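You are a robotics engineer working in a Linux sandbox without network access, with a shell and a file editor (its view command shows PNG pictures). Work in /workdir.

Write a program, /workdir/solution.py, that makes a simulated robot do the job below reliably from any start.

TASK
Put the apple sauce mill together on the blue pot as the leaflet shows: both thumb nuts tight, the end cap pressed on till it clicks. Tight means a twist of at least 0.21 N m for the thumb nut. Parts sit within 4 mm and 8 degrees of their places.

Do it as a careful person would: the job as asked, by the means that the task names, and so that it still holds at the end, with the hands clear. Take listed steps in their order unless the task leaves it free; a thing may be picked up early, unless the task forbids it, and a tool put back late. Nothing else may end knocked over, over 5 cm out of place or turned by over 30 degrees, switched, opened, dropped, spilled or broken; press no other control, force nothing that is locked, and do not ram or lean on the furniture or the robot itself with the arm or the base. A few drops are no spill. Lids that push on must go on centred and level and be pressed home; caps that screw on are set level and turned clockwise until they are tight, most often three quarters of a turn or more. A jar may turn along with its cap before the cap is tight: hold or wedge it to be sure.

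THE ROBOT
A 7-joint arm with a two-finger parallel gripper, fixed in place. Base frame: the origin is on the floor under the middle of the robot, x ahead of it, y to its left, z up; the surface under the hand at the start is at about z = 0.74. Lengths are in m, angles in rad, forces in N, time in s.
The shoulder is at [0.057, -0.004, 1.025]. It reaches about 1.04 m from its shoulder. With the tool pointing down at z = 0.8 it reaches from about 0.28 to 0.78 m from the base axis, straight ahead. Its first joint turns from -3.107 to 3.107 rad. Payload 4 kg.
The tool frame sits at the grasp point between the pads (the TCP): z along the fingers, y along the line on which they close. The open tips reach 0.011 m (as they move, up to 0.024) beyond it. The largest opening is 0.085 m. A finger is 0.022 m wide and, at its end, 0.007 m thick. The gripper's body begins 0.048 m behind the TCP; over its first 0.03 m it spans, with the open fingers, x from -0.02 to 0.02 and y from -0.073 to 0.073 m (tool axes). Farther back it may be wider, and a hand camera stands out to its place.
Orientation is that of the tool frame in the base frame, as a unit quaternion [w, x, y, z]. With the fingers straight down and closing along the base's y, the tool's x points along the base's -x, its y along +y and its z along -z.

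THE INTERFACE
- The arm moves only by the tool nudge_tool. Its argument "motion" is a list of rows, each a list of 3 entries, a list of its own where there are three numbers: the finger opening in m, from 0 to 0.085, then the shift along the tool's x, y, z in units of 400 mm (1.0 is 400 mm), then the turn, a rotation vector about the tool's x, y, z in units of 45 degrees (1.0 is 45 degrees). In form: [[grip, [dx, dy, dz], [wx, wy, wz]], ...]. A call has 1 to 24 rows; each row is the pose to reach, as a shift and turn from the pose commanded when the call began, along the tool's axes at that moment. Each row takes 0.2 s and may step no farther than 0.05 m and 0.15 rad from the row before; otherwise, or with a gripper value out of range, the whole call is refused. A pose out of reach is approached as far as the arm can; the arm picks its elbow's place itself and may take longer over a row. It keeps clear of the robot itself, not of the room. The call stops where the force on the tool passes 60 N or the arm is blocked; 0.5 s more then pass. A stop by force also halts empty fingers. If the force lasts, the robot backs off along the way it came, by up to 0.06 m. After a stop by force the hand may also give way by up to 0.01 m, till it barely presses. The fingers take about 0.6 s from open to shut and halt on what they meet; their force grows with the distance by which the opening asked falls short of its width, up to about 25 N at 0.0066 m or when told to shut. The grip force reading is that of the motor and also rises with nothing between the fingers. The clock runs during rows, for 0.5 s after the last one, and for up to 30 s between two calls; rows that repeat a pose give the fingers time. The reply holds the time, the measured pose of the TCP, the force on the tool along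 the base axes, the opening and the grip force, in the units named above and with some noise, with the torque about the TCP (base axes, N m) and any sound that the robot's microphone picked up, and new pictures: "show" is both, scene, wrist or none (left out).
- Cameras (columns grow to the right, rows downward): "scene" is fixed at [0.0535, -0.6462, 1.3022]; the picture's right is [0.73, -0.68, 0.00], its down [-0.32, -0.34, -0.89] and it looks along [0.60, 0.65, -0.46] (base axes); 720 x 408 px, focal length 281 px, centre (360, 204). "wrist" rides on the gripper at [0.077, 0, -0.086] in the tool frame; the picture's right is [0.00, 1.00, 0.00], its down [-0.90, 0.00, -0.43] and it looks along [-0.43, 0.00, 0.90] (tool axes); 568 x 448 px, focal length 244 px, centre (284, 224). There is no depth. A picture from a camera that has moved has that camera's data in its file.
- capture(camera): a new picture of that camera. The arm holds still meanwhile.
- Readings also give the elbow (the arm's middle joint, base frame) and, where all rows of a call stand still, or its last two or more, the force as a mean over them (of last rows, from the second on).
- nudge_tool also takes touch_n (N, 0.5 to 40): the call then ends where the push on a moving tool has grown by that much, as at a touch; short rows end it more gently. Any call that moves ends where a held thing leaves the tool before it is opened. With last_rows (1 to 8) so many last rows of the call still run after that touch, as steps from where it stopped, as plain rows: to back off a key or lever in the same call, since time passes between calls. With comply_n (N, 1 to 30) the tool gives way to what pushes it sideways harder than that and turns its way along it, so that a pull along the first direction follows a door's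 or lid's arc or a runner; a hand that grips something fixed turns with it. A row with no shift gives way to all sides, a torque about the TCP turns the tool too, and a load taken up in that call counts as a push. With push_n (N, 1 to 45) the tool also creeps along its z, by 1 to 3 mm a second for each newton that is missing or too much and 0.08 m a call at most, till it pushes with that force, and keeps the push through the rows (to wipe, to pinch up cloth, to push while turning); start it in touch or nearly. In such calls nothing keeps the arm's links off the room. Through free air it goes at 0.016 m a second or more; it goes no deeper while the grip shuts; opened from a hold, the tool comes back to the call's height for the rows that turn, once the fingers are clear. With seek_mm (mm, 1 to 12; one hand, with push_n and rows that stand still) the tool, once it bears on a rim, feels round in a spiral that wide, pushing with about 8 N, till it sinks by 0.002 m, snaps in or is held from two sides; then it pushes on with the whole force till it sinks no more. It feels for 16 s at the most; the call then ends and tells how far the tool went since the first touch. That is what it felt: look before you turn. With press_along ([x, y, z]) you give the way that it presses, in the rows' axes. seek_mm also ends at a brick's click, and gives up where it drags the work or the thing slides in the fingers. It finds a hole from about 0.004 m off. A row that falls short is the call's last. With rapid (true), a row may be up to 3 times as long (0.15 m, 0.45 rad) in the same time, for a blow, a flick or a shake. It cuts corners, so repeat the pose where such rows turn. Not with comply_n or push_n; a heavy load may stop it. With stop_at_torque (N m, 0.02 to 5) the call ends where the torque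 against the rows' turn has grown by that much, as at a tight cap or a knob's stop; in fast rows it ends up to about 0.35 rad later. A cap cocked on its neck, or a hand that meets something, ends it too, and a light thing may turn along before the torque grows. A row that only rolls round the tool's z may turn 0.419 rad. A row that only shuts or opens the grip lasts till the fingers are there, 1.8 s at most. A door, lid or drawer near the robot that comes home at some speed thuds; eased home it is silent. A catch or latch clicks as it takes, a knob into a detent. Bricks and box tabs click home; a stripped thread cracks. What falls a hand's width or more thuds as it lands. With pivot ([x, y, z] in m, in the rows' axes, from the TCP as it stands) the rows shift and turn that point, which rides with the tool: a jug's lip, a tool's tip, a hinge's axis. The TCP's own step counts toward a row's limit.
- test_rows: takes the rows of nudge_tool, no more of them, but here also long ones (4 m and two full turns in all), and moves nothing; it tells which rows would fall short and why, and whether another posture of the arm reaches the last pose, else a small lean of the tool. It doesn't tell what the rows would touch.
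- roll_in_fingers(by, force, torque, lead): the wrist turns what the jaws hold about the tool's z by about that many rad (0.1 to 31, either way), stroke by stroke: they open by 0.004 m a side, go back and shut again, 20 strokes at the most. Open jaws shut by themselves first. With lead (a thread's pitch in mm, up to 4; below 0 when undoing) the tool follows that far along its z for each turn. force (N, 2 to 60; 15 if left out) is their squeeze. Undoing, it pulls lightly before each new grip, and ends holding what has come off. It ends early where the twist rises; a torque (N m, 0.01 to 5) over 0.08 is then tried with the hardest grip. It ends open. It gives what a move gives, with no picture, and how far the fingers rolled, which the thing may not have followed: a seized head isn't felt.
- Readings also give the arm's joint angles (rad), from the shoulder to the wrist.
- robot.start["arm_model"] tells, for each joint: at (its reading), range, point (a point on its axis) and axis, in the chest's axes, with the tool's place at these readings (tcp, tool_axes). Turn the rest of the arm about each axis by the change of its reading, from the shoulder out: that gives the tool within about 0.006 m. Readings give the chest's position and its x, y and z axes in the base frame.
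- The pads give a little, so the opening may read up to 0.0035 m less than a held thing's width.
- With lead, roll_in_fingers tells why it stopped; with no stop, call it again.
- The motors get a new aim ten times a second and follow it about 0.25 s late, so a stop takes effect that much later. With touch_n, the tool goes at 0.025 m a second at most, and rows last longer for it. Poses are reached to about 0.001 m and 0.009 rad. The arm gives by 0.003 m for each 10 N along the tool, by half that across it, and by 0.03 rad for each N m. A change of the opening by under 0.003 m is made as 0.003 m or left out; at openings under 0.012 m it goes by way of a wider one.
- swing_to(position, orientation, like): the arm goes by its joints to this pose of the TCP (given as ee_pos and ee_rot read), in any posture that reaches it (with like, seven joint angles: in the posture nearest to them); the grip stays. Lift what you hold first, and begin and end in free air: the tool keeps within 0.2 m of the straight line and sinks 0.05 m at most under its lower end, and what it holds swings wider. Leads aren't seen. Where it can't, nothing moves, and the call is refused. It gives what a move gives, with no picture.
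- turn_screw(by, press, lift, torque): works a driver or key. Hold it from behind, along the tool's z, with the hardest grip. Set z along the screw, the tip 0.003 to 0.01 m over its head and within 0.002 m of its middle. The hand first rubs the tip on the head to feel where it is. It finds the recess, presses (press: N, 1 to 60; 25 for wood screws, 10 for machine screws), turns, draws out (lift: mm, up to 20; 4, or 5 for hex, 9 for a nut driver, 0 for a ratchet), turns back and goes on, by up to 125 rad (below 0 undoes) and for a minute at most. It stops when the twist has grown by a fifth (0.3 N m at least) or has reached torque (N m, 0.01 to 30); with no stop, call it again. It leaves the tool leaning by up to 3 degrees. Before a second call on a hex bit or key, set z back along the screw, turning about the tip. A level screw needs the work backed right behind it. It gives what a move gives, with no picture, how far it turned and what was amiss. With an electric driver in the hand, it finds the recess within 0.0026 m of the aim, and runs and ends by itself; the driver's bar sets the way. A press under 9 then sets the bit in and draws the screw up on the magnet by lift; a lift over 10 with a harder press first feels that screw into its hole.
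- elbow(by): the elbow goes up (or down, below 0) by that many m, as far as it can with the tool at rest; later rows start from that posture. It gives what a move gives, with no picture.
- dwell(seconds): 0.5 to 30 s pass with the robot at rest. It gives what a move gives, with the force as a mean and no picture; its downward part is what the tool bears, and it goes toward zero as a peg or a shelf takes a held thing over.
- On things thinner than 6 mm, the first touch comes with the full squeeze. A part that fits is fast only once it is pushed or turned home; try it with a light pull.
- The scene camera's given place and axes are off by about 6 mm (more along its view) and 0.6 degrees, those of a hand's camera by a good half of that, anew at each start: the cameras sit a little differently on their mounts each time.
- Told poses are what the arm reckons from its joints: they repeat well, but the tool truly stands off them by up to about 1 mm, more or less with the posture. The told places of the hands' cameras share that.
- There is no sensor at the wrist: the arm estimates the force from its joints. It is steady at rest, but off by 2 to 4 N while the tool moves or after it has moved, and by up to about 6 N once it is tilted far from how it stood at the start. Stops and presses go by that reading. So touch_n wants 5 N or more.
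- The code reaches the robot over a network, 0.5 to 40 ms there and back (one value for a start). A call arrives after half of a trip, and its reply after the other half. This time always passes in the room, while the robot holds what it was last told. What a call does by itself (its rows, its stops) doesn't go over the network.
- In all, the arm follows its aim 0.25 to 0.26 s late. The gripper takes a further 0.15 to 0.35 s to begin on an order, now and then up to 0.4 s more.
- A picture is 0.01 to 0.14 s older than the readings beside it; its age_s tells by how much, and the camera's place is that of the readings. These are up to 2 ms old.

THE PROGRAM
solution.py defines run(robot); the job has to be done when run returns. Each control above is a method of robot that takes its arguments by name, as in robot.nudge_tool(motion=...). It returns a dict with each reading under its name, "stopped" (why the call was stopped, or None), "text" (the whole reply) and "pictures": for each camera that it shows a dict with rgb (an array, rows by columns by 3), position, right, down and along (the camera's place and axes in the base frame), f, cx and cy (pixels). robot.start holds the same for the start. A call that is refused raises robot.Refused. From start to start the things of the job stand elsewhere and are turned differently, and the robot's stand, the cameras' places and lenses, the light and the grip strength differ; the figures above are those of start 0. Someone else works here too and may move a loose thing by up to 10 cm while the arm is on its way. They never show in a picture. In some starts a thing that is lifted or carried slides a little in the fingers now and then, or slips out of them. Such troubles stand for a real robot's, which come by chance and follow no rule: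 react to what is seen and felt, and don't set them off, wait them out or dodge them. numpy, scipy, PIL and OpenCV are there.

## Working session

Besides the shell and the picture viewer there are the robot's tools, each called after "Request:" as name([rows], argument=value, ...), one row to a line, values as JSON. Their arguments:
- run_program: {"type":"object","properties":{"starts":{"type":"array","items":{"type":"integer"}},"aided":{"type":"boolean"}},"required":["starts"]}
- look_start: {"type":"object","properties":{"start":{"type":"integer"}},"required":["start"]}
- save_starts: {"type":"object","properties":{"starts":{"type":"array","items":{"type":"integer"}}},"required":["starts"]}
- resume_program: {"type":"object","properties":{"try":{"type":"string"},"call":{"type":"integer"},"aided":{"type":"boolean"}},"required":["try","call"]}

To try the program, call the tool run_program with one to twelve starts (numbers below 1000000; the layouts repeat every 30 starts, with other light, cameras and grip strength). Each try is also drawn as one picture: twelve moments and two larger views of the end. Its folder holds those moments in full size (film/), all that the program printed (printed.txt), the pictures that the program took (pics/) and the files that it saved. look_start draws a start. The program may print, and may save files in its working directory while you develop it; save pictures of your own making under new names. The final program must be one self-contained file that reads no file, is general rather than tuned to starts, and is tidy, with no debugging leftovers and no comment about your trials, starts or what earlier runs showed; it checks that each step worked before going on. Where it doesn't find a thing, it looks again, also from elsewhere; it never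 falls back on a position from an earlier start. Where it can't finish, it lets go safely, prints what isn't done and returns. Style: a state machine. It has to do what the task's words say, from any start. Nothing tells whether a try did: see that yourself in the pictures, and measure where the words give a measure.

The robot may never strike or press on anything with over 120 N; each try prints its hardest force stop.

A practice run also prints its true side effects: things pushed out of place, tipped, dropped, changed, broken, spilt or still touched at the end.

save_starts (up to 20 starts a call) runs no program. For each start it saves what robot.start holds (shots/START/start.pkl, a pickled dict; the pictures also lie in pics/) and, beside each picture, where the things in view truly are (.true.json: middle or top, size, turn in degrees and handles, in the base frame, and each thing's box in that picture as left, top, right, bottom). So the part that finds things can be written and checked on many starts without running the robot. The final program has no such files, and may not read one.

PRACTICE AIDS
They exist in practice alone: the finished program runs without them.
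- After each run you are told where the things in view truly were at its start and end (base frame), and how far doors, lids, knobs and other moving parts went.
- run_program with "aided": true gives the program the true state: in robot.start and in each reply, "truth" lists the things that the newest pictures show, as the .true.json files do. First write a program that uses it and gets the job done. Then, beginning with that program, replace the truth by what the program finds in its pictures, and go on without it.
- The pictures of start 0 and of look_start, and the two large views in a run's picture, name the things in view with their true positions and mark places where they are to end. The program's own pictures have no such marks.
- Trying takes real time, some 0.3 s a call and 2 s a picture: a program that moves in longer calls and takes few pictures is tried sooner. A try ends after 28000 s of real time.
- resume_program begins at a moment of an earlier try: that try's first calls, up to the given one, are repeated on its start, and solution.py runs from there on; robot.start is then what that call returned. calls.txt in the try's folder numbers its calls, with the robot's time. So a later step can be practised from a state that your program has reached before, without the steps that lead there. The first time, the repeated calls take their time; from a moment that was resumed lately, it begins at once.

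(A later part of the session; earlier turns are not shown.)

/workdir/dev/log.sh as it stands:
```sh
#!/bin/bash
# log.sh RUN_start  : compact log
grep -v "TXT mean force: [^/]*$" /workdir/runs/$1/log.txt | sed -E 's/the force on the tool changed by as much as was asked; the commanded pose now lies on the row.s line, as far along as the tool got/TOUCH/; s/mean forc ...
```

Request:
run_program(starts=[61,62,64,65,70,71,72,73,74,75])

```text
start 61: the program did not end by itself; ended at 15823 s after 21284 calls; force stops 0; side effects: mill rotor is still touched; picture: runs/032_start61/film.png
truly, at the start (base frame, m): mill pot middle [0.695, 0.096, 0.813], turned -91.0 degrees; mill hopper middle [0.756, 0.415, 0.773], turned -87.0 degrees; sieve disc middle [0.447, 0.018, 0.75], turned 31.0 degrees; mill rotor middle [0.83, -0.054, 0.787], turned 72.0 degrees; spacer sleeve middle [0.509, 0.152, 0.755], turned -125.0 degrees; bridge bar middle [0.58, 0.1, 0.745], turned -90.0 degrees; mill crank middle [0.645, -0.196, 0.761], turned 80.0 degrees; thumb nut middle [0.403, 0.166, 0.749], turned 150.0 degrees; thumb nut middle [0.443, 0.353, 0.749], turned 110.0 degrees; end cap middle [0.629, -0.123, 0.748], turned 96.0 degrees
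truly, at the end (base frame, m): mill pot middle [0.695, 0.096, 0.813], turned -91.0 degrees; mill hopper middle [0.695, 0.095, 0.832], turned -91.0 degrees; sieve disc middle [0.695, 0.095, 0.812], turned 9.0 degrees; mill rotor middle [0.689, 0.095, 0.87], turned -97.0 degrees; spacer sleeve middle [0.509, 0.152, 0.755], turned -125.0 degrees; bridge bar middle [0.58, 0.1, 0.745], turned -90.0 degrees; mill crank middle [0.645, -0.196, 0.761], turned 80.0 degrees; thumb nut middle [0.403, 0.166, 0.749], turned 150.0 degrees; thumb nut middle [0.443, 0.353, 0.749], turned 110.0 degrees; end cap middle [0.629, -0.123, 0.748], turned 96.0 degrees; rotor rest middle [0.758, -0.081, 0.756], turned -99.0 degrees; apple sauce mill leaflet middle [0.993, 0.108, 0.873], turned -89.0 degrees; topping spoon middle [0.825, -0.29, 0.809], turned -90.0 degrees
carry: stopped in row 5: the held thing left the tool; the commanded pose is now the measured one
seat: the rotor does not go in
carry: no free way
carry: no free way

start 62: the program ran to its end; ended at 1361 s after 589 calls; force stops 0; side effects: none; picture: runs/032_start62/film.png
truly, at the start (base frame, m): mill pot middle [0.69, 0.099, 0.813], turned 139.0 degrees; mill hopper middle [0.651, 0.424, 0.773], turned -78.0 degrees; sieve disc middle [0.58, -0.105, 0.75], turned -90.0 degrees; mill rotor middle [0.658, -0.128, 0.781], turned -118.0 degrees; spacer sleeve middle [0.513, 0.453, 0.755], turned 20.0 degrees; bridge bar middle [0.383, 0.11, 0.745], turned 96.0 degrees; mill crank middle [0.666, -0.211, 0.761], turned 36.0 degrees; thumb nut middle [0.45, 0.161, 0.749], turned -79.0 degrees; end cap middle [0.456, -0.159, 0.748], turned 41.0 degrees; rotor rest middle [0.715, -0.105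, 0.756], turned -90.0 degrees; topping spoon middle [0.775, -0.29, 0.809], turned -90.0 degrees; topping spoon middle [0.775, -0.39, 0.809], turned -90.0 degrees; caddy deck middle [0.615, -0.458, 0.754], turned -90.0 degrees; spoon block middle [0.775, -0.395, 0.755], turned -90.0 degrees
truly, at the end (base frame, m): mill pot middle [0.66, 0.082, 0.813], turned 141.0 degrees; mill hopper middle [0.659, 0.084, 0.832], turned -39.0 degrees; sieve disc middle [0.658, 0.084, 0.812], turned -97.0 degrees; mill rotor middle [0.659, 0.083, 0.855], turned 140.0 degrees; spacer sleeve middle [0.659, 0.084, 0.849], turned -17.0 degrees; bridge bar middle [0.659, 0.083, 0.87], turned 141.0 degrees; mill crank middle [0.685, 0.061, 0.899], turned -40.0 degrees; thumb nut middle [0.579, 0.148, 0.884], turned -101.0 degrees; thumb nut middle [0.74, 0.016, 0.884], turned -138.0 degrees; end cap middle [0.66, 0.083, 0.901], turned 66.0 degrees; rotor rest middle [0.715, -0.105, 0.756], turned -90.0 degrees; topping spoon middle [0.775, -0.29, 0.809], turned -90.0 degrees; apple sauce mill leaflet middle [0.945, 0.016, 0.873], turned -91.0 degrees; topping spoon middle [0.775, -0.34, 0.809], turned -90.0 degrees; topping spoon middle [0.775, -0.39, 0.809], turned -90.0 degrees; spoon block middle [0.775, -0.395, 0.755], turned -90.0 degrees
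approach: the rotor is not where it was
seat: the bar does not go in
seat: the bar does not go in
the mill is together, both nuts are tight and the cap has clicked

start 64: the program ran to its end; ended at 980 s after 322 calls; force stops 0; side effects: none; picture: runs/032_start64/film.png
truly, at the start (base frame, m): mill pot middle [0.711, 0.232, 0.813], turned 98.0 degrees; mill hopper middle [0.725, 0.511, 0.773], turned -84.0 degrees; sieve disc middle [0.502, -0.049, 0.75], turned -120.0 degrees; mill rotor middle [0.554, -0.065, 0.781], turned 87.0 degrees; spacer sleeve middle [0.487, 0.528, 0.755], turned 126.0 degrees; bridge bar middle [0.515, 0.282, 0.745], turned -110.0 degrees; mill crank middle [0.571, -0.175, 0.761], turned 167.0 degrees; thumb nut middle [0.841, 0.312, 0.749], turned 128.0 degrees; thumb nut middle [0.594, 0.466, 0.749], turned 174.0 degrees; end cap middle [0.606, -0.01, 0.748], turned 21.0 degrees
truly, at the end (base frame, m): mill pot middle [0.676, 0.205, 0.813], turned 95.0 degrees; mill hopper middle [0.677, 0.204, 0.832], turned -85.0 degrees; sieve disc middle [0.677, 0.205, 0.812], turned -88.0 degrees; mill rotor middle [0.677, 0.204, 0.855], turned 95.0 degrees; spacer sleeve middle [0.677, 0.204, 0.849], turned 98.0 degrees; bridge bar middle [0.677, 0.205, 0.87], turned -85.0 degrees; mill crank middle [0.68, 0.17, 0.899], turned -85.0 degrees; thumb nut middle [0.685, 0.101, 0.884], turned 112.0 degrees; thumb nut middle [0.667, 0.308, 0.884], turned 139.0 degrees; end cap middle [0.677, 0.204, 0.901], turned 40.0 degrees; rotor rest middle [0.765, -0.005, 0.756], turned -90.0 degrees; topping spoon middle [0.825, -0.19, 0.809], turned -90.0 degrees; topping spoon middle [0.825, -0.24, 0.809], turned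 -90.0 degrees; topping spoon middle [0.825, -0.29, 0.809], turned -90.0 degrees; spoon block middle [0.825, -0.295, 0.755], turned -90.0 degrees; topping spoon middle [0.825, -0.34, 0.809], turned -90.0 degrees
the mill is together, both nuts are tight and the cap has clicked

start 65: the program ran to its end; ended at 2504 s after 995 calls; force stops 0; side effects: none; picture: runs/032_start65/film.png
truly, at the start (base frame, m): mill pot middle [0.757, 0.152, 0.813], turned -79.0 degrees; mill hopper middle [0.778, 0.448, 0.773], turned 95.0 degrees; sieve disc middle [0.619, -0.175, 0.75], turned 166.0 degrees; mill rotor middle [0.628, -0.215, 0.79], turned -12.0 degrees; spacer sleeve middle [0.578, 0.389, 0.755], turned 138.0 degrees; bridge bar middle [0.508, 0.167, 0.745], turned 71.0 degrees; mill crank middle [0.698, -0.034, 0.761], turned -18.0 degrees; thumb nut middle [0.485, 0.351, 0.749], turned 33.0 degrees; thumb nut middle [0.614, 0.036, 0.749], turned -40.0 degrees; end cap middle [0.72, -0.106, 0.748], turned 95.0 degrees
truly, at the end (base frame, m): mill pot middle [0.717, 0.117, 0.813], turned -82.0 degrees; mill hopper middle [0.718, 0.116, 0.832], turned 98.0 degrees; mill rotor middle [0.716, 0.116, 0.854], turned 98.0 degrees; spacer sleeve middle [0.717, 0.116, 0.849], turned 117.0 degrees; bridge bar middle [0.717, 0.117, 0.87], turned 98.0 degrees; mill crank middle [0.668, 0.04, 0.749], turned -26.0 degrees; thumb nut middle [0.731, 0.014, 0.884], turned -39.0 degrees; thumb nut middle [0.703, 0.22, 0.884], turned -60.0 degrees; end cap middle [0.72, -0.106, 0.748], turned 95.0 degrees; topping spoon middle [0.875, -0.29, 0.809], turned -90.0 degrees; topping spoon middle [0.875, -0.34, 0.809], turned -90.0 degrees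; caddy deck middle [0.715, -0.458, 0.754], turned -90.0 degrees; topping spoon middle [0.875, -0.39, 0.809], turned -90.0 degrees; topping spoon middle [0.875, -0.44, 0.809], turned -90.0 degrees; spoon block middle [0.875, -0.395, 0.755], turned -90.0 degrees; rotor rest middle [0.815, -0.105, 0.756], turned -90.0 degrees
carry: stopped in row 5: the held thing left the tool; the commanded pose is now the measured one
no move is open
approach: the crank is not where it was
no move is open
approach: the crank is not where it was
no move is open
no move is open
not done: fit the crank, fit the cap

start 70: the program ran to its end; ended at 950 s after 327 calls; force stops 0; side effects: none; picture: runs/032_start70/film.png
truly, at the start (base frame, m): mill pot middle [0.576, 0.083, 0.813], turned -90.0 degrees; mill hopper middle [0.736, 0.458, 0.773], turned -85.0 degrees; sieve disc middle [0.459, -0.202, 0.75], turned -141.0 degrees; mill rotor middle [0.724, 0.135, 0.787], turned 94.0 degrees; spacer sleeve middle [0.419, 0.384, 0.755], turned 149.0 degrees; bridge bar middle [0.415, 0.159, 0.745], turned -117.0 degrees; mill crank middle [0.736, -0.205, 0.761], turned 21.0 degrees; thumb nut middle [0.473, 0.345, 0.749], turned 159.0 degrees; thumb nut middle [0.586, 0.335, 0.749], turned -97.0 degrees; end cap middle [0.565, -0.175, 0.748], turned 177.0 degrees
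truly, at the end (base frame, m): mill pot middle [0.576, 0.083, 0.813], turned -90.0 degrees; mill hopper middle [0.576, 0.082, 0.832], turned -90.0 degrees; sieve disc middle [0.576, 0.082, 0.812], turned -64.0 degrees; mill rotor middle [0.576, 0.082, 0.855], turned 90.0 degrees; spacer sleeve middle [0.576, 0.082, 0.849], turned 114.0 degrees; bridge bar middle [0.576, 0.082, 0.87], turned -90.0 degrees; mill crank middle [0.576, 0.116, 0.899], turned 90.0 degrees; thumb nut middle [0.576, 0.187, 0.884], turned 110.0 degrees; thumb nut middle [0.576, -0.021, 0.884], turned -149.0 degrees; end cap middle [0.576, 0.083, 0.901], turned -159.0 degrees; rotor rest middle [0.665, -0.105, 0.756], turned -90.0 degrees; topping spoon middle [0.725, -0.29, 0.809], turned -90.0 degrees; apple sauce mill leaflet middle [0.879, 0.089, 0.873], turned -87.0 degrees; topping spoon middle [0.725, -0.34, 0.809], turned -90.0 degrees; topping spoon middle [0.725, -0.39, 0.809], turned -90.0 degrees; spoon block middle [0.725, -0.395, 0.755], turned -90.0 degrees
approach: the hopper is not where it was
the mill is together, both nuts are tight and the cap has clicked

start 71: the program ran to its end; ended at 1045 s after 375 calls; force stops 0; side effects: none; picture: runs/032_start71/film.png
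truly, at the start (base frame, m): mill pot middle [0.734, 0.012, 0.813], turned -95.0 degrees; mill hopper middle [0.753, 0.307, 0.773], turned -91.0 degrees; sieve disc middle [0.617, -0.253, 0.75], turned -179.0 degrees; mill rotor middle [0.718, -0.291, 0.787], turned -81.0 degrees; spacer sleeve middle [0.52, 0.129, 0.755], turned 65.0 degrees; bridge bar middle [0.466, -0.098, 0.745], turned -56.0 degrees; mill crank middle [0.527, -0.382, 0.761], turned 46.0 degrees; thumb nut middle [0.546, 0.068, 0.749], turned -53.0 degrees; thumb nut middle [0.597, 0.009, 0.749], turned 51.0 degrees; end cap middle [0.885, -0.36, 0.748], turned -90.0 degrees
truly, at the end (base frame, m): mill pot middle [0.722, 0.007, 0.813], turned -97.0 degrees; mill hopper middle [0.722, 0.006, 0.832], turned -97.0 degrees; sieve disc middle [0.721, 0.007, 0.812], turned -144.0 degrees; mill rotor middle [0.722, 0.007, 0.855], turned -97.0 degrees; spacer sleeve middle [0.722, 0.007, 0.849], turned 50.0 degrees; bridge bar middle [0.722, 0.007, 0.87], turned -97.0 degrees; mill crank middle [0.726, 0.041, 0.899], turned 83.0 degrees; thumb nut middle [0.735, 0.11, 0.884], turned -80.0 degrees; thumb nut middle [0.71, -0.096, 0.884], turned 1.0 degrees; end cap middle [0.722, 0.008, 0.901], turned -61.0 degrees; rotor rest middle [0.792, -0.223, 0.756], turned -109.0 degrees; apple sauce mill leaflet middle [0.988, 0.064, 0.873], turned -88.0 degrees; topping spoon middle [0.829, -0.401, 0.809], turned -102.0 degrees
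approach: the first nut is not where it was
the mill is together, both nuts are tight and the cap has clicked

start 72: the program ran to its end; ended at 862 s after 281 calls; force stops 0; side effects: none; picture: runs/032_start72/film.png
truly, at the start (base frame, m): mill pot middle [0.666, 0.151, 0.813], turned -75.0 degrees; mill hopper middle [0.685, 0.468, 0.773], turned -115.0 degrees; sieve disc middle [0.417, 0.069, 0.75], turned 158.0 degrees; mill rotor middle [0.605, -0.227, 0.787], turned 125.0 degrees; spacer sleeve middle [0.418, 0.375, 0.755], turned -33.0 degrees; bridge bar middle [0.457, -0.147, 0.745], turned 79.0 degrees; mill crank middle [0.562, -0.063, 0.761], turned -74.0 degrees; thumb nut middle [0.807, 0.152, 0.749], turned 7.0 degrees; thumb nut middle [0.489, 0.304, 0.749], turned -47.0 degrees; end cap middle [0.722, -0.133, 0.748], turned -25.0 degrees; rotor rest middle [0.715, -0.055, 0.756], turned -90.0 degrees
truly, at the end (base frame, m): mill pot middle [0.666, 0.151, 0.813], turned -75.0 degrees; mill hopper middle [0.666, 0.152, 0.832], turned -75.0 degrees; sieve disc middle [0.666, 0.151, 0.812], turned 170.0 degrees; mill rotor middle [0.666, 0.15, 0.855], turned 104.0 degrees; bridge bar middle [0.666, 0.151, 0.87], turned 105.0 degrees; mill crank middle [0.676, 0.118, 0.899], turned -74.0 degrees; thumb nut middle [0.693, 0.051, 0.884], turned -25.0 degrees; thumb nut middle [0.639, 0.252, 0.884], turned -73.0 degrees; end cap middle [0.667, 0.15, 0.901], turned 4.0 degrees; rotor rest middle [0.715, -0.055, 0.756], turned -90.0 degrees; topping spoon middle [0.775, -0.24, 0.809], turned -90.0 degrees; topping spoon middle [0.775, -0.29, 0.809], turned -90.0 degrees; topping spoon middle [0.775, -0.34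, 0.809], turned -90.0 degrees; spoon block middle [0.775, -0.345, 0.755], turned -90.0 degrees; apple sauce mill leaflet middle [0.941, 0.134, 0.873], turned -90.0 degrees; topping spoon middle [0.775, -0.39, 0.809], turned -90.0 degrees
the mill is together, both nuts are tight and the cap has clicked

start 73: the program ran to its end; ended at 899 s after 296 calls; force stops 0; side effects: none; picture: runs/032_start73/film.png
truly, at the start (base frame, m): mill pot middle [0.627, 0.231, 0.813], turned -78.0 degrees; mill hopper middle [0.645, 0.548, 0.773], turned -105.0 degrees; sieve disc middle [0.561, 0.021, 0.75], turned -92.0 degrees; mill rotor middle [0.602, -0.13, 0.787], turned -133.0 degrees; spacer sleeve middle [0.356, 0.534, 0.755], turned -165.0 degrees; bridge bar middle [0.432, 0.127, 0.745], turned -99.0 degrees; mill crank middle [0.765, -0.093, 0.761], turned -165.0 degrees; thumb nut middle [0.447, 0.417, 0.749], turned 23.0 degrees; thumb nut middle [0.484, 0.544, 0.749], turned 20.0 degrees; end cap middle [0.493, -0.093, 0.748], turned -102.0 degrees; apple sauce mill leaflet middle [0.848, 0.17, 0.873], turned -88.0 degrees; rotor rest middle [0.665, -0.005, 0.756], turned -90.0 degrees
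truly, at the end (base frame, m): mill pot middle [0.627, 0.231, 0.813], turned -78.0 degrees; mill hopper middle [0.628, 0.231, 0.832], turned -78.0 degrees; sieve disc middle [0.627, 0.231, 0.812], turned -70.0 degrees; mill rotor middle [0.628, 0.231, 0.855], turned -78.0 degrees; spacer sleeve middle [0.628, 0.23, 0.849], turned 157.0 degrees; bridge bar middle [0.627, 0.231, 0.87], turned -78.0 degrees; mill crank middle [0.635, 0.197, 0.899], turned -79.0 degrees; thumb nut middle [0.648, 0.129, 0.884], turned -33.0 degrees; thumb nut middle [0.605, 0.333, 0.884], turned -14.0 degrees; end cap middle [0.628, 0.23, 0.901], turned -64.0 degrees; topping spoon middle [0.725, -0.19, 0.809], turned -90.0 degrees; rotor rest middle [0.665, -0.005, 0.756], turned -90.0 degrees; topping spoon middle [0.725, -0.24, 0.809], turned -90.0 degrees; topping spoon middle [0.725, -0.29, 0.809], turned -90.0 degrees; spoon block middle [0.725, -0.295, 0.755], turned -90.0 degrees; apple sauce mill leaflet middle [0.851, 0.171, 0.873], turned -87.0 degrees
approach: the rotor is not where it was
the mill is together, both nuts are tight and the cap has clicked

start 74: the program ran to its end; ended at 1049 s after 360 calls; force stops 0; side effects: none; picture: runs/032_start74/film.png
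truly, at the start (base frame, m): mill pot middle [0.726, 0.063, 0.813], turned -99.0 degrees; mill hopper middle [0.559, 0.446, 0.773], turned -33.0 degrees; sieve disc middle [0.636, -0.196, 0.75], turned -95.0 degrees; mill rotor middle [0.566, -0.138, 0.781], turned -157.0 degrees; spacer sleeve middle [0.562, 0.169, 0.755], turned 51.0 degrees; bridge bar middle [0.459, -0.06, 0.745], turned 104.0 degrees; mill crank middle [0.853, 0.022, 0.761], turned 97.0 degrees; thumb nut middle [0.452, 0.194, 0.749], turned 173.0 degrees; thumb nut middle [0.586, -0.003, 0.749], turned 24.0 degrees; end cap middle [0.55, -0.259, 0.748], turned -158.0 degrees; rotor rest middle [0.765, -0.155, 0.756], turned -90.0 degrees
truly, at the end (base frame, m): mill pot middle [0.705, 0.055, 0.813], turned -100.0 degrees; mill hopper middle [0.706, 0.055, 0.832], turned -100.0 degrees; sieve disc middle [0.705, 0.055, 0.812], turned -74.0 degrees; mill rotor middle [0.706, 0.056, 0.855], turned 80.0 degrees; bridge bar middle [0.706, 0.055, 0.87], turned 80.0 degrees; mill crank middle [0.711, 0.089, 0.899], turned 81.0 degrees; thumb nut middle [0.687, -0.047, 0.884], turned 109.0 degrees; thumb nut middle [0.722, 0.158, 0.884], turned 6.0 degrees; end cap middle [0.706, 0.056, 0.901], turned -123.0 degrees; rotor rest middle [0.765, -0.155, 0.756], turned -90.0 degrees; topping spoon middle [0.825, -0.34, 0.809], turned -90.0 degrees; apple sauce mill leaflet middle [0.994, 0.05, 0.873], turned -90.0 degrees; topping spoon middle [0.825, -0.39, 0.809], turned -90.0 degrees
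approach: the crank is not where it was
the mill is together, both nuts are tight and the cap has clicked

start 75: the program ran to its end; ended at 839 s after 268 calls; force stops 0; side effects: none; picture: runs/032_start75/film.png
truly, at the start (base frame, m): mill pot middle [0.683, 0.161, 0.813], turned -88.0 degrees; mill hopper middle [0.713, 0.46, 0.773], turned -80.0 degrees; sieve disc middle [0.599, -0.107, 0.75], turned -71.0 degrees; mill rotor middle [0.474, 0.042, 0.787], turned 170.0 degrees; spacer sleeve middle [0.396, 0.316, 0.755], turned 155.0 degrees; bridge bar middle [0.455, 0.23, 0.745], turned -167.0 degrees; mill crank middle [0.792, -0.163, 0.761], turned -138.0 degrees; thumb nut middle [0.575, 0.389, 0.749], turned 82.0 degrees; thumb nut middle [0.512, 0.452, 0.749], turned 100.0 degrees; end cap middle [0.556, -0.012, 0.748], turned 178.0 degrees
truly, at the end (base frame, m): mill pot middle [0.683, 0.161, 0.813], turned -88.0 degrees; mill hopper middle [0.683, 0.161, 0.832], turned -88.0 degrees; sieve disc middle [0.682, 0.16, 0.812], turned -42.0 degrees; mill rotor middle [0.682, 0.16, 0.855], turned 93.0 degrees; bridge bar middle [0.682, 0.161, 0.87], turned -88.0 degrees; mill crank middle [0.684, 0.126, 0.899], turned -87.0 degrees; thumb nut middle [0.686, 0.057, 0.884], turned 33.0 degrees; thumb nut middle [0.679, 0.265, 0.884], turned 53.0 degrees; end cap middle [0.682, 0.159, 0.901], turned -169.0 degrees; rotor rest middle [0.715, -0.055, 0.756], turned -90.0 degrees; topping spoon middle [0.775, -0.24, 0.809], turned -90.0 degrees; topping spoon middle [0.775, -0.29, 0.809], turned -90.0 degrees; topping spoon middle [0.775, -0.34, 0.809], turned -90.0 degrees; spoon block middle [0.775, -0.345, 0.755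], turned -90.0 degrees; apple sauce mill leaflet middle [0.944, 0.15, 0.873], turned -90.0 degrees; topping spoon middle [0.775, -0.39, 0.809], turned -90.0 degrees
the mill is together, both nuts are tight and the cap has clicked
```

```bash
cd /workdir; dev/log.sh 032_start61 230 | grep -v "conf \(bar\|sle\|cap\|nut\|cra\)" | grep -A105 "MOVE fit rotor" | head -125 | cut -c1-230; du -sh runs
```

```text
[244 #120] MOVE fit rotor pitch 16 cost 0.2 lean 0>0 from [831. -54.2 740.1] to [695.2 94.9 807. ]
[244 #120] APPROACH rotor
[249 #124] conf rotor v 37 [0.1 0.1 -0.7 0.2 -0.1 -0.5] sure 0.45
[251 #126] conf rotor v 38 [-0. -0. -0.1 -0.1 -0.3 -0. ] sure 0.49
[257 #130] held v 39 [-0.3 -0.1 3. 0.5 -0. -1.9] share 0.63 w10.0
[262 #134] held v 40 [-2.8 -0. 9.1 -49.5 0.3 169.4] share 0.63 w9.5
[262 #134] mill v 40 [0.2 0.3 -0. ] share 0.67
[270 #136] TXT out of reach, approached as far as the arm can: row 1 (row 1: joint 4, 6 at its end (1 is at the shoulder); short by 0.003 m and 0.14 rad) | z923.1 F [3.4 -0.2 0.7] w9.5
[270 #136] short by [4.1 1. -14.5]
[271 #137] TXT out of reach, approached as far as the arm can: row 1 (row 1: joint 4, 6 at its end (1 is at the shoulder); short by 0.002 m and 0.07 rad) | z920.6 F [0.2 -0.8 0.9] w9.5
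[271 #137] short by [5.8 1.2 -12. ]
[271 #138] held v 41 [-2.8 -0.3 8.8 -50.2 0.2 169.3] share 0.63 w9.5
[271 #138] mill v 41 [0.1 -0.4 0. ] share 0.67
[272 #139] TXT out of reach, approached as far as the arm can: row 1 (row 1: joint 4, 6 at its end (1 is at the shoulder); short by 0.002 m and 0.07 rad) | z919.0 F [1. -1.5 0.4] w9.5
[272 #139] short by [7.6 1.5 -14.7]
[273 #140] TXT out of reach, approached as far as the arm can: row 1 (row 1: joint 4, 6 at its end (1 is at the shoulder); short by 0.002 m and 0.052 rad) | z917.3 F [0.3 -1.5 0.3] w9.5
[273 #140] short by [8.8 0.8 -13. ]
[274 #141] TXT out of reach, approached as far as the arm can: row 2 (row 2: joint 4, 6 at its end (1 is at the shoulder); short by 0.004 m and 0.07 rad) | z913.5 F [1. -0.4 0.5] w9.5
[274 #141] lowered [-7.3 1.4 26.1] free
[274 #142] TXT out of reach, approached as far as the arm can: row 1 (row 1: joint 4, 6 at its end (1 is at the shoulder); short by 0.003 m and 0.052 rad) | z912.3 F [1.8 -1.5 0.8] w9.5
[274 #142] short by [9.7 1.2 -4. ]
[275 #143] TXT out of reach, approached as far as the arm can: row 1 (row 1: joint 4, 6 at its end (1 is at the shoulder); short by 0.003 m and 0.07 rad) | z910.5 F [-1.1 -1. 0.8] w9.5
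[275 #143] short by [11.1 1.4 -2.2]
[275 #144] held v 42 [-2.6 -0.3 8.6 -50. 0.1 169.3] share 0.66 w9.5
[275 #144] mill v 42 [0.2 0.3 0. ] share 0.67
[276 #145] TXT out of reach, approached as far as the arm can: row 1 (row 1: joint 4, 6 at its end (1 is at the shoulder); short by 0.003 m and 0.052 rad) | z910.6 F [-2.1 -2. 0.8] w9.5
[276 #145] short by [11.6 0.9 -6.6]
[277 #146] TXT out of reach, approached as far as the arm can: row 1 (row 1: joint 4, 6 at its end (1 is at the shoulder); short by 0.004 m and 0.07 rad) | z908.6 F [2.3 -1.1 0.8] w9.5
[277 #146] short by [11.9 1.2 -4.6]
[278 #147] TXT out of reach, approached as far as the arm can: row 2 (row 2: joint 4, 6 at its end (1 is at the shoulder); short by 0.004 m and 0.035 rad) | z904.9 F [0.4 -1.3 1.6] w9.5
[278 #147] lowered [-9.2 0.1 17.8] free
[278 #148] TXT out of reach, approached as far as the arm can: row 1 (row 1: joint 4, 6 at its end (1 is at the shoulder); short by 0.004 m and 0.052 rad) | z904.9 F [1. -2.2 1.6] w9.5
[278 #148] short by [12.3 1.5 3.1]
[279 #149] TXT out of reach, approached as far as the arm can: row 1 (row 1: joint 4, 6 at its end (1 is at the shoulder); short by 0.007 m and 0.105 rad) | z904.6 F [-0.7 -1.5 0.7] w9.5
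[279 #149] short by [12.1 1.5 3.4]
[279 #150] held v 43 [-2.6 -0.3 8.7 -49.8 0.2 169.7] share 0.66 w9.5
[279 #150] mill v 43 [-0.4 -0.1 0. ] share 0.66
[280 #151] TXT out of reach, approached as far as the arm can: row 1 (row 1: joint 4, 6 at its end (1 is at the shoulder); short by 0.006 m and 0.087 rad) | z904.4 F [-0.3 -1.2 0.6] w9.5
[280 #151] short by [12.2 2.2 -0.3]
[281 #152] TXT out of reach, approached as far as the arm can: row 1 (row 1: joint 4, 6, 7 at its end (1 is at the shoulder); short by 0.006 m and 0.087 rad) | z904.0 F [-1.8 -1.4 -0.3] w9.5
[281 #152] short by [12.1 2.1 0.1]
[282 #153] TXT out of reach, approached as far as the arm can: row 2 (row 2: joint 4, 6, 7 at its end (1 is at the shoulder); short by 0.004 m and 0.017 rad) | z901.9 F [0.3 -0.7 4.4] w9.5
[282 #153] lowered [-8.9 -0.9 14.6] free
[283 #154] TXT out of reach, approached as far as the arm can: row 1 (row 1: joint 4, 6, 7 at its end (1 is at the shoulder); short by 0.007 m and 0.052 rad) | z901.9 F [0.3 -0.8 4.4] w9.5
[283 #154] short by [11.8 1.9 6.2]
[283 #155] TXT out of reach, approached as far as the arm can: row 1 (row 1: joint 4, 6, 7 at its end (1 is at the shoulder); short by 0.007 m and 0.052 rad) | z901.9 F [-0.6 -1.3 3.6] w9.5
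[283 #155] short by [12. 1.8 6.2]
[283 #156] held v 44 [-2.6 -0.3 8.7 -49.7 0.1 169.6] share 0.67 w9.5
[283 #156] mill v 44 [0.2 0. 0. ] share 0.66
[284 #157] TXT out of reach, approached as far as the arm can: row 1 (row 1: joint 4, 6, 7 at its end (1 is at the shoulder); short by 0.012 m and 0.105 rad) | z902.0 F [-0.6 -1.2 3.5] w9.5
[284 #157] short by [12.1 1.8 2.1]
[285 #158] TXT out of reach, approached as far as the arm can: row 1 (row 1: joint 4, 6, 7 at its end (1 is at the shoulder); short by 0.012 m and 0.105 rad) | z902.0 F [-0.3 -1.3 4.5] w9.5
[285 #158] short by [12.1 1.8 2.1]
[286 #159] TXT out of reach, approached as far as the arm can: row 2 (row 2: joint 4, 6, 7 at its end (1 is at the shoulder); short by 0.004 m and 0.035 rad) | z902.1 F [0.6 -1.1 8.6] w9.5
[286 #159] lowered [-9.3 -0.7 14.8] free
[287 #160] TXT out of reach, approached as far as the arm can: row 1 (row 1: joint 4, 6, 7 at its end (1 is at the shoulder); short by 0.007 m and 0.07 rad) | z902.1 F [0.6 -1.2 8.6] w9.5
[287 #160] short by [13. 1.1 6. ]
[288 #161] TXT out of reach, approached as far as the arm can: row 1 (row 1: joint 4, 6, 7 at its end (1 is at the shoulder); short by 0.007 m and 0.07 rad) | z902.1 F [-0.3 -1.4 8.2] w9.5
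[288 #161] short by [12.8 1. 6. ]
[288 #162] held v 45 [-2.6 -0.1 8.7 -49.7 -0. 169.7] share 0.68 w9.5
[288 #162] mill v 45 [0.4 -0.2 0. ] share 0.63
[289 #163] TXT out of reach, approached as far as the arm can: row 1 (row 1: joint 4, 6, 7 at its end (1 is at the shoulder); short by 0.007 m and 0.07 rad) | z902.2 F [-0.2 -1.5 8.2] w9.5
[289 #163] short by [12.9 1. 1.9]
[289 #164] TXT out of reach, approached as far as the arm can: row 1 (row 1: joint 4, 6, 7 at its end (1 is at the shoulder); short by 0.007 m and 0.07 rad) | z902.2 F [-0.2 -1.5 8.2] w9.5
[289 #164] short by [12.9 1. 1.9]
[290 #165] TXT out of reach, approached as far as the arm can: row 2 (row 2: joint 4, 6, 7 at its end (1 is at the shoulder); short by 0.004 m and 0.035 rad) | z902.1 F [-0.3 -1.7 13.4] w9.5
[290 #165] lowered [-8.5 -1. 14.9] free
[291 #166] TXT out of reach, approached as far as the arm can: row 1 (row 1: joint 4, 6, 7 at its end (1 is at the shoulder); short by 0.006 m and 0.07 rad) | z902.1 F [-0.2 -1.7 13.5] w9.5
[291 #166] short by [10.7 1.1 6. ]
[292 #167] TXT out of reach, approached as far as the arm can: row 1 (row 1: joint 4, 6, 7 at its end (1 is at the shoulder); short by 0.006 m and 0.07 rad) | z902.1 F [-1.5 -2. 14.3] w9.5
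[292 #167] short by [10.4 0.9 6. ]
[292 #168] held v 46 [-2.6 -0. 8.7 -49.6 0.2 169.6] share 0.69 w9.5
[292 #168] mill v 46 [0.2 0.2 0. ] share 0.56
[293 #169] TXT out of reach, approached as far as the arm can: row 1 (row 1: joint 4, 6, 7 at its end (1 is at the shoulder); short by 0.006 m and 0.07 rad) | z902.2 F [-1.7 -1.3 14.5] w9.5
[293 #169] short by [11. 0.6 2. ]
[294 #170] TXT out of reach, approached as far as the arm can: row 1 (row 1: joint 4, 6, 7 at its end (1 is at the shoulder); short by 0.006 m and 0.07 rad) | z902.2 F [-1.7 -1.3 14.5] w9.5
[294 #170] short by [11. 0.7 2. ]
[295 #171] TXT out of reach, approached as far as the arm can: row 3 (row 3: joint 4, 6, 7 at its end (1 is at the shoulder); short by 0.005 m and 0.052 rad) | z895.4 F [-1.1 -0.3 13.5] w9.5
[295 #171] lowered [-8.4 -0.9 8.1] free
[296 #172] TXT out of reach, approached as far as the arm can: row 1 (row 1: joint 4, 6, 7 at its end (1 is at the shoulder); short by 0.008 m and 0.07 rad) | z895.4 F [-1.4 0.6 13. ] w9.5
[296 #172] short by [11.4 0.9 12.8]
[296 #173] TXT out of reach, approached as far as the arm can: row 1 (row 1: joint 4, 6, 7 at its end (1 is at the shoulder); short by 0.008 m and 0.07 rad) | z895.4 F [-1.4 0.7 11.4] w9.5
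[296 #173] short by [11.5 1.1 12.8]
[296 #174] held v 47 [-1. 0.2 2.3 -49.4 0.1 169.5] share 0.69 w9.5
[296 #174] mill v 47 [-0.1 -0.1 0. ] share 0.57
[298 #175] TXT out of reach, approached as far as the arm can: row 1 (row 1: joint 4, 6, 7 at its end (1 is at the shoulder); short by 0.006 m and 0.07 rad) | z895.4 F [-1.3 0.6 11.6] w9.5
[298 #175] short by [11.1 1. 2.2]
[298 #176] TXT out of reach, approached as far as the arm can: row 1 (row 1: joint 4, 6, 7 at its end (1 is at the shoulder); short by 0.006 m and 0.07 rad) | z895.4 F [-1.3 0.6 11.5] w9.5
[298 #176] short by [11.1 1. 2.2]
[300 #177] TXT out of reach, approached as far as the arm can: row 3 (row 3: joint 4, 6, 7 at its end (1 is at the shoulder); short by 0.005 m and 0.052 rad) / stopped in row 3: TOUCH | z894.4 F [0.8 -0.4 1.4] w9.5
[300 #177] lowered [-7.7 -1. 13.7] stop
[300 #178] TXT out of reach, approached as far as the arm can: row 1 (row 1: joint 4, 6, 7 at its end (1 is at the shoulder); short by 0.006 m and 0.07 rad) | z895.6 F [-0.3 -0.8 0.7] w9.5
[300 #178] short by [10.1 -0.9 6. ]
[301 #179] TXT out of reach, approached as far as the arm can: row 1 (row 1: joint 4, 6, 7 at its end (1 is at the shoulder); short by 0.006 m and 0.07 rad) | z895.5 F [-0.3 -0.7 0.6] w9.5
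[301 #179] short by [10.2 -0.9 6.1]
[301 #180] held v 48 [0.1 -0.1 -1.1 -47. 0.1 170. ] share 0.67 w9.5
[301 #180] mill v 48 [-0.3 0. 0. ] share 0.65
[302 #181] TXT out of reach, approached as far as the arm can: row 1 (row 1: joint 4, 6, 7 at its end (1 is at the shoulder); short by 0.009 m and 0.122 rad) | z895.2 F [-0.2 -0.7 0.7] w9.5
[302 #181] short by [9.4 -0.8 -1.2]
[303 #182] TXT out of reach, approached as far as the arm can: row 1 (row 1: joint 4, 6, 7 at its end (1 is at the shoulder); short by 0.009 m and 0.122 rad) | z894.6 F [0.8 -1.1 1.5] w9.5
[303 #182] short by [8.6 0.3 -0.6]
[304 #183] TXT out of reach, approached as far as the arm can: row 3 (row 3: joint 4, 6, 7 at its end (1 is at the shoulder); short by 0.004 m and 0.052 rad) | z891.8 F [-0.6 -1.6 6. ] w9.5
[304 #183] lowered [-6.9 -2.1 14.7] free
[305 #184] TXT out of reach, approached as far as the arm can: row 1 (row 1: joint 4, 6, 7 at its end (1 is at the shoulder); short by 0.011 m and 0.122 rad) | z891.8 F [-0.5 -1.7 5.9] w9.5
[305 #184] short by [9.1 2.2 6.2]
[306 #185] TXT out of reach, approached as far as the arm can: row 1 (row 1: joint 4, 6, 7 at its end (1 is at the shoulder); short by 0.011 m and 0.122 rad) | z891.8 F [-0.5 -1.5 5.9] w9.5
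7.1G	runs
```

```bash
cd /workdir; rm -rf runs/032_start61/pics runs/02[3-6]_start*/pics; dev/log.sh 032_start65 200 | grep -v "conf \(bar\|sle\|cap\|nut\)\|mill v\|search hopper" | grep -A75 "MOVE fit crank" | head -90 | cut -c1-200; dev/log.sh 032_start62 200 | grep -A70 "MOVE fit bar" | grep -v "mill v" | head -60
```

```text
[814 #246] MOVE fit crank pitch 24 cost 2.7 lean 0>0 from [667.3 -23.3 740. ] to [717. 116.9 879. ]
[814 #246] APPROACH crank
[826 #252] conf crank v 67 [-0. -0.7 0. 0. 0. 0.1] sure 0.36
[828 #254] conf crank v 68 [0.4 0.6 0. 0. 0. -0.5] sure 0.51
[834 #258] held v 69 [-0.1 -0.1 1.4 -0.4 -0. -0.2] share 0.59 w22.0
[836 #259] DROP crank [643.7 -15.5 911.3] from pot 151
[836 #259] TXT stopped in row 5: the held thing left the tool; the commanded pose is now the measured one | z911.3 F [-1.9 -0.4 -0.4] w0.0
[836 #259] >>> carry: stopped in row 5: the held thing left the tool; the commanded pose is now the measured one
[836 #259] RECOVER 
[839 #261] SURVEY 
[863 #280] search crank 0.25 [634.6 56.3 740. ] lean 0 yaw -32
[863 #280] search crank 0.35 [693.1 -330.7 751.1] lean 90 yaw -0
[863 #280] search crank 0.38 [740.3 -330.6 751.1] lean 90 yaw -180
[863 #280] search crank 0.46 [633.4 56.6 755.5] lean 156 yaw -26
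[863 #280] search crank 0.43 [639.8 -329.4 754.3] lean 81 yaw -2
[863 #280] found {'pot': [718, 117, 740], 'cap': [720, -106, 740], 'crank': [633, 57, 756, 156]} cpu 10
[863 #280] EXAMINE 
[900 #289] conf crank v 77 [1.2 0.7 0. -0. 0. -0.8] sure 0.43
[900 #289] search crank 0.23 [635.1 55.2 740. ] lean 0 yaw -38
[900 #289] search crank 0.19 [633.6 57.8 751.1] lean 90 yaw 4
[900 #289] search crank 0.20 [648.9 61. 751.1] lean 90 yaw -47
[900 #289] search crank 0.43 [634.6 57.4 755.5] lean 156 yaw -27
[900 #289] search crank 0.40 [632.4 55.7 757. ] lean 157 yaw -25
[900 #289] >>> no move is open
[900 #289] SURVEY 
[942 #308] search crank 0.18 [640.4 -340. 740. ] lean 0 yaw -9
[942 #308] search crank 0.35 [693.2 -330.9 751.1] lean 90 yaw -0
[942 #308] search crank 0.37 [741. -331. 751.1] lean 90 yaw -180
[942 #308] search crank 0.36 [694.7 -590.4 755.5] lean 156 yaw 19
[942 #308] search crank 0.44 [642.8 -329.4 754.8] lean 80 yaw -4
[974 #320] search crank 0.17 [740.2 -7.9 776.7] lean 85 yaw -72
[974 #320] search crank 0.15 [769.2 -98.2 798.1] lean 80 yaw 91
[974 #320] search crank 0.25 [923.8 -46.7 835.9] lean 105 yaw 147
[974 #320] search crank 0.20 [776.9 69.7 850.9] lean 75 yaw -128
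[974 #320] search crank 0.20 [826.9 171.6 890.5] lean 154 yaw 15
[974 #320] conf crank v 87 [0.9 -0.7 -1.7 0. 0.8 -0.2] sure 0.06
[974 #320] conf crank v 87 [1. 0.3 -2.1 0.7 -0.2 0.5] sure 0.00
[1009 #344] search crank 0.25 [681.6 -593.7 740. ] lean 0 yaw -3
[1009 #344] search crank 0.36 [694.3 -330.1 751.1] lean 90 yaw -2
[1009 #344] search crank 0.34 [737.4 -329.7 751.1] lean 90 yaw -178
[1009 #344] search crank 0.27 [693.4 -589.7 755.5] lean 156 yaw 27
[1009 #344] search crank 0.39 [693.7 -329.9 752.5] lean 83 yaw -3
[1009 #344] found {'pot': [718, 117, 740], 'cap': [720, -106, 740], 'crank': [694, -330, 751, 90]} cpu 40
[1009 #344] EXAMINE 
[1060 #354] conf crank v 98 [0.7 0.1 0. 0. -0. -1.5] sure 0.39
[1060 #354] search crank 0.16 [809.1 -400.9 740. ] lean 0 yaw 144
[1060 #354] search crank 0.40 [694.5 -330. 751.1] lean 90 yaw -4
[1060 #354] search crank 0.32 [778.7 -330.3 751.1] lean 90 yaw -176
[1060 #354] search crank 0.22 [812.2 -412.9 755.5] lean 156 yaw 136
[1060 #354] search crank 0.44 [693.6 -330.4 752.3] lean 93 yaw -3
[1060 #354] MOVE park crank pitch -135 cost 16.5 lean 90>90 from [694.5 -330. 751.1] to [472.4 39.5 751.1]
[1060 #354] APPROACH crank
[1068 #358] conf crank v 99 [-0.2 0.5 0. 0. 0. -0.1] sure 0.10
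[1068 #358] >>> approach: the crank is not where it was
[1068 #358] RECOVER 
[1072 #360] SURVEY 
[1099 #379] search crank 0.23 [703.9 -340.7 740. ] lean 0 yaw -178
[1099 #379] search crank 0.26 [712.7 -384.1 751.1] lean 90 yaw -65
[1099 #379] search crank 0.37 [705.6 -330.9 751.1] lean 90 yaw 180
[1099 #379] search crank 0.35 [686.1 -591.5 755.5] lean 156 yaw 21
[1099 #379] search crank 0.39 [703.8 -330.2 751.4] lean 80 yaw -178
[1130 #391] search crank 0.18 [843.4 -40.7 769.7] lean 12 yaw -161
[1130 #391] search crank 0.13 [735.2 -7.9 813.2] lean 84 yaw -76
[1130 #391] search crank 0.20 [667.7 146.1 817.2] lean 86 yaw -98
[1130 #391] search crank 0.22 [684.9 175.5 863.2] lean 94 yaw 89
[1130 #391] search crank 0.21 [748. 71.8 874.5] lean 87 yaw -87
[1130 #391] conf crank v 109 [0.7 0.3 -0.6 0.3 0.9 -0.3] sure 0.05
[1130 #391] conf crank v 109 [0.6 1. -2. -0.1 0.9 0.9] sure 0.00
[1170 #415] search crank 0.25 [671.4 -593.4 740. ] lean 0 yaw -3
[1170 #415] search crank 0.28 [616.4 -414.2 751.1] lean 90 yaw 82
[1170 #415] search crank 0.36 [702.7 -329.3 751.1] lean 90 yaw -174
[1170 #415] search crank 0.26 [690.8 -589.8 755.5] lean 156 yaw 27
[1170 #415] search crank 0.42 [701.2 -329.4 754.7] lean 83 yaw -172
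[1170 #415] found {'pot': [718, 117, 740], 'cap': [720, -106, 740], 'crank': [703, -329, 751, 90]} cpu 40
[1170 #415] EXAMINE 
[1216 #424] conf crank v 120 [0.7 -0.7 0. -0. 0. -1. ] sure 0.28
[461 #246] MOVE fit bar pitch -8 cost 1.0 lean 0>0 from [384.3 109.3 740. ] to [658.8 82.3 865. ]
[461 #246] APPROACH bar
[468 #250] conf bar v 66 [-0.3 -0.3 0. 0. 0. 0. ] sure 0.65
[470 #252] conf bar v 67 [0.2 -0.1 0. 0. 0. 0.1] sure 0.66
[477 #256] held v 68 [-0.7 0.1 1.6 0.1 -0.3 -0.2] share 0.85 w24.2
[487 #260] held v 69 [-0.9 0.2 0.9 -0.1 0.1 -0.2] share 0.72 w24.2
[489 #262] held v 70 [-0.8 0.2 1.3 0.1 -0.2 -0.3] share 0.72 w24.2
[493 #264] TXT stopped in row 9: TOUCH | z907.1 F [1.4 -0.2 1.7] w24.2
[493 #264] lowered [0.7 -0. 14.2] stop
[494 #266] held v 71 [-0.8 0.2 1. 0.1 -0.3 -0.2] share 0.72 w24.2
[498 #268] TXT stopped in row 9: TOUCH | z907.0 F [0.3 0.1 1.8] w24.2
[498 #268] lowered [0.6 -0.6 14.4] stop
[499 #270] held v 72 [-0.8 0.2 1.2 0.2 -0.4 -0.2] share 0.72 w24.2
[503 #272] TXT stopped in row 9: TOUCH | z906.8 F [2.5 -0.6 1.6] w24.2
[503 #272] lowered [0.6 -0.5 14. ] stop
[504 #274] held v 73 [-0.9 0.2 0.7 0.1 -0.2 -0.2] share 0.70 w24.2
[508 #276] TXT stopped in row 7: TOUCH | z913.6 F [0.6 -1.6 1.5] w24.2
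[508 #276] lowered [0.4 0. 21.3] stop
[509 #278] held v 74 [-0.8 0.2 0.9 0. -0.4 -0.2] share 0.71 w24.2
[512 #280] TXT stopped in row 9: TOUCH | z906.6 F [1.2 -0.9 2.1] w24.2
[512 #280] lowered [1. 0.2 14. ] stop
[514 #282] held v 75 [-0.8 0.2 1. 0.1 -0.5 -0.2] share 0.72 w24.2
[517 #284] TXT stopped in row 7: TOUCH | z913.7 F [-0.3 1.1 1.3] w24.2
[517 #284] lowered [-1. 0.3 21.1] stop
[518 #286] held v 76 [-0.8 0.2 1. 0.1 -0.7 -0.2] share 0.72 w24.2
[522 #288] TXT stopped in row 7: TOUCH | z913.7 F [0.7 -0.2 0.7] w24.2
[522 #288] lowered [-0.1 0.7 21.2] stop
[523 #290] held v 77 [-0.8 0.1 1. 0.2 -0.7 -0.2] share 0.71 w24.2
[526 #292] TXT stopped in row 9: TOUCH | z906.8 F [0.4 -0.4 2.8] w24.2
[526 #292] lowered [0.4 -0.7 14.2] stop
[528 #294] held v 78 [-0.8 0.2 1. 0.1 -0.7 -0.2] share 0.70 w24.2
[531 #296] TXT stopped in row 7: TOUCH | z913.1 F [-1.3 -0.8 0.9] w24.2
[531 #296] lowered [1.5 0.7 20.5] stop
[532 #298] held v 79 [-0.9 0.1 0.6 0. -0.5 -0.3] share 0.71 w24.2
[536 #300] TXT stopped in row 9: TOUCH | z906.4 F [0.1 0.1 1.6] w24.2
[536 #300] lowered [-0.4 -1.4 14.2] stop
[538 #302] held v 80 [-0.8 0.1 0.9 0.1 -0.8 -0.2] share 0.73 w24.2
[541 #304] TXT stopped in row 9: TOUCH | z906.6 F [-1.2 -1.2 1.3] w24.2
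[541 #304] lowered [1.6 -1. 14.1] stop
[543 #306] held v 81 [-0.8 0.1 0.6 0.1 -0.6 -0.1] share 0.73 w24.2
[546 #308] TXT stopped in row 7: TOUCH | z913.6 F [0.7 -0.8 1.9] w24.2
[546 #308] lowered [-1.1 1.3 21.3] stop
[547 #309] >>> seat: the bar does not go in
[547 #309] RECOVER 
[556 #312] SET_DOWN 
[556 #313] held v 82 [-0.8 0.1 4.5 0. -1. -0. ] share 0.85 w24.2
[562 #315] TXT stopped in row 11: TOUCH | z769.3 F [-0.8 -1.6 -0.1] w24.2
[562 #315] lowered [0.7 -0.4 -1.8] stop
[565 #318] conf bar v 83 [-0.6 0.8 0. 0. 0. 0.1] sure 0.67
[565 #318] SURVEY 
[592 #337] search hopper 0.54 [659.2 82.6 798.4] lean 1 yaw 141
[592 #337] conf bar v 89 [0.3 0.3 0. 0. 0. -0.1] sure 0.78
[592 #337] conf cap v 89 [0.2 -0.3 0. 0. 0. 0. ] sure 0.57
[592 #337] conf nut v 89 [0. 0.1 0. 0. 0. 0. ] sure 0.68
[592 #337] conf nut v 89 [-0.2 -0.1 0. 0. 0. 0. ] sure 0.66
[592 #337] conf crank v 89 [-0.1 -0. 0. 0. 0. -0.1] sure 0.49
--
[592 #337] MOVE fit bar pitch -8 cost 1.0 lean 0>0 from [384.7 109.5 740. ] to [658.9 82.4 865. ]
[592 #337] APPROACH bar
[611 #341] conf bar v 90 [0.1 0.3 0. 0. 0. 0. ] sure 0.68
```

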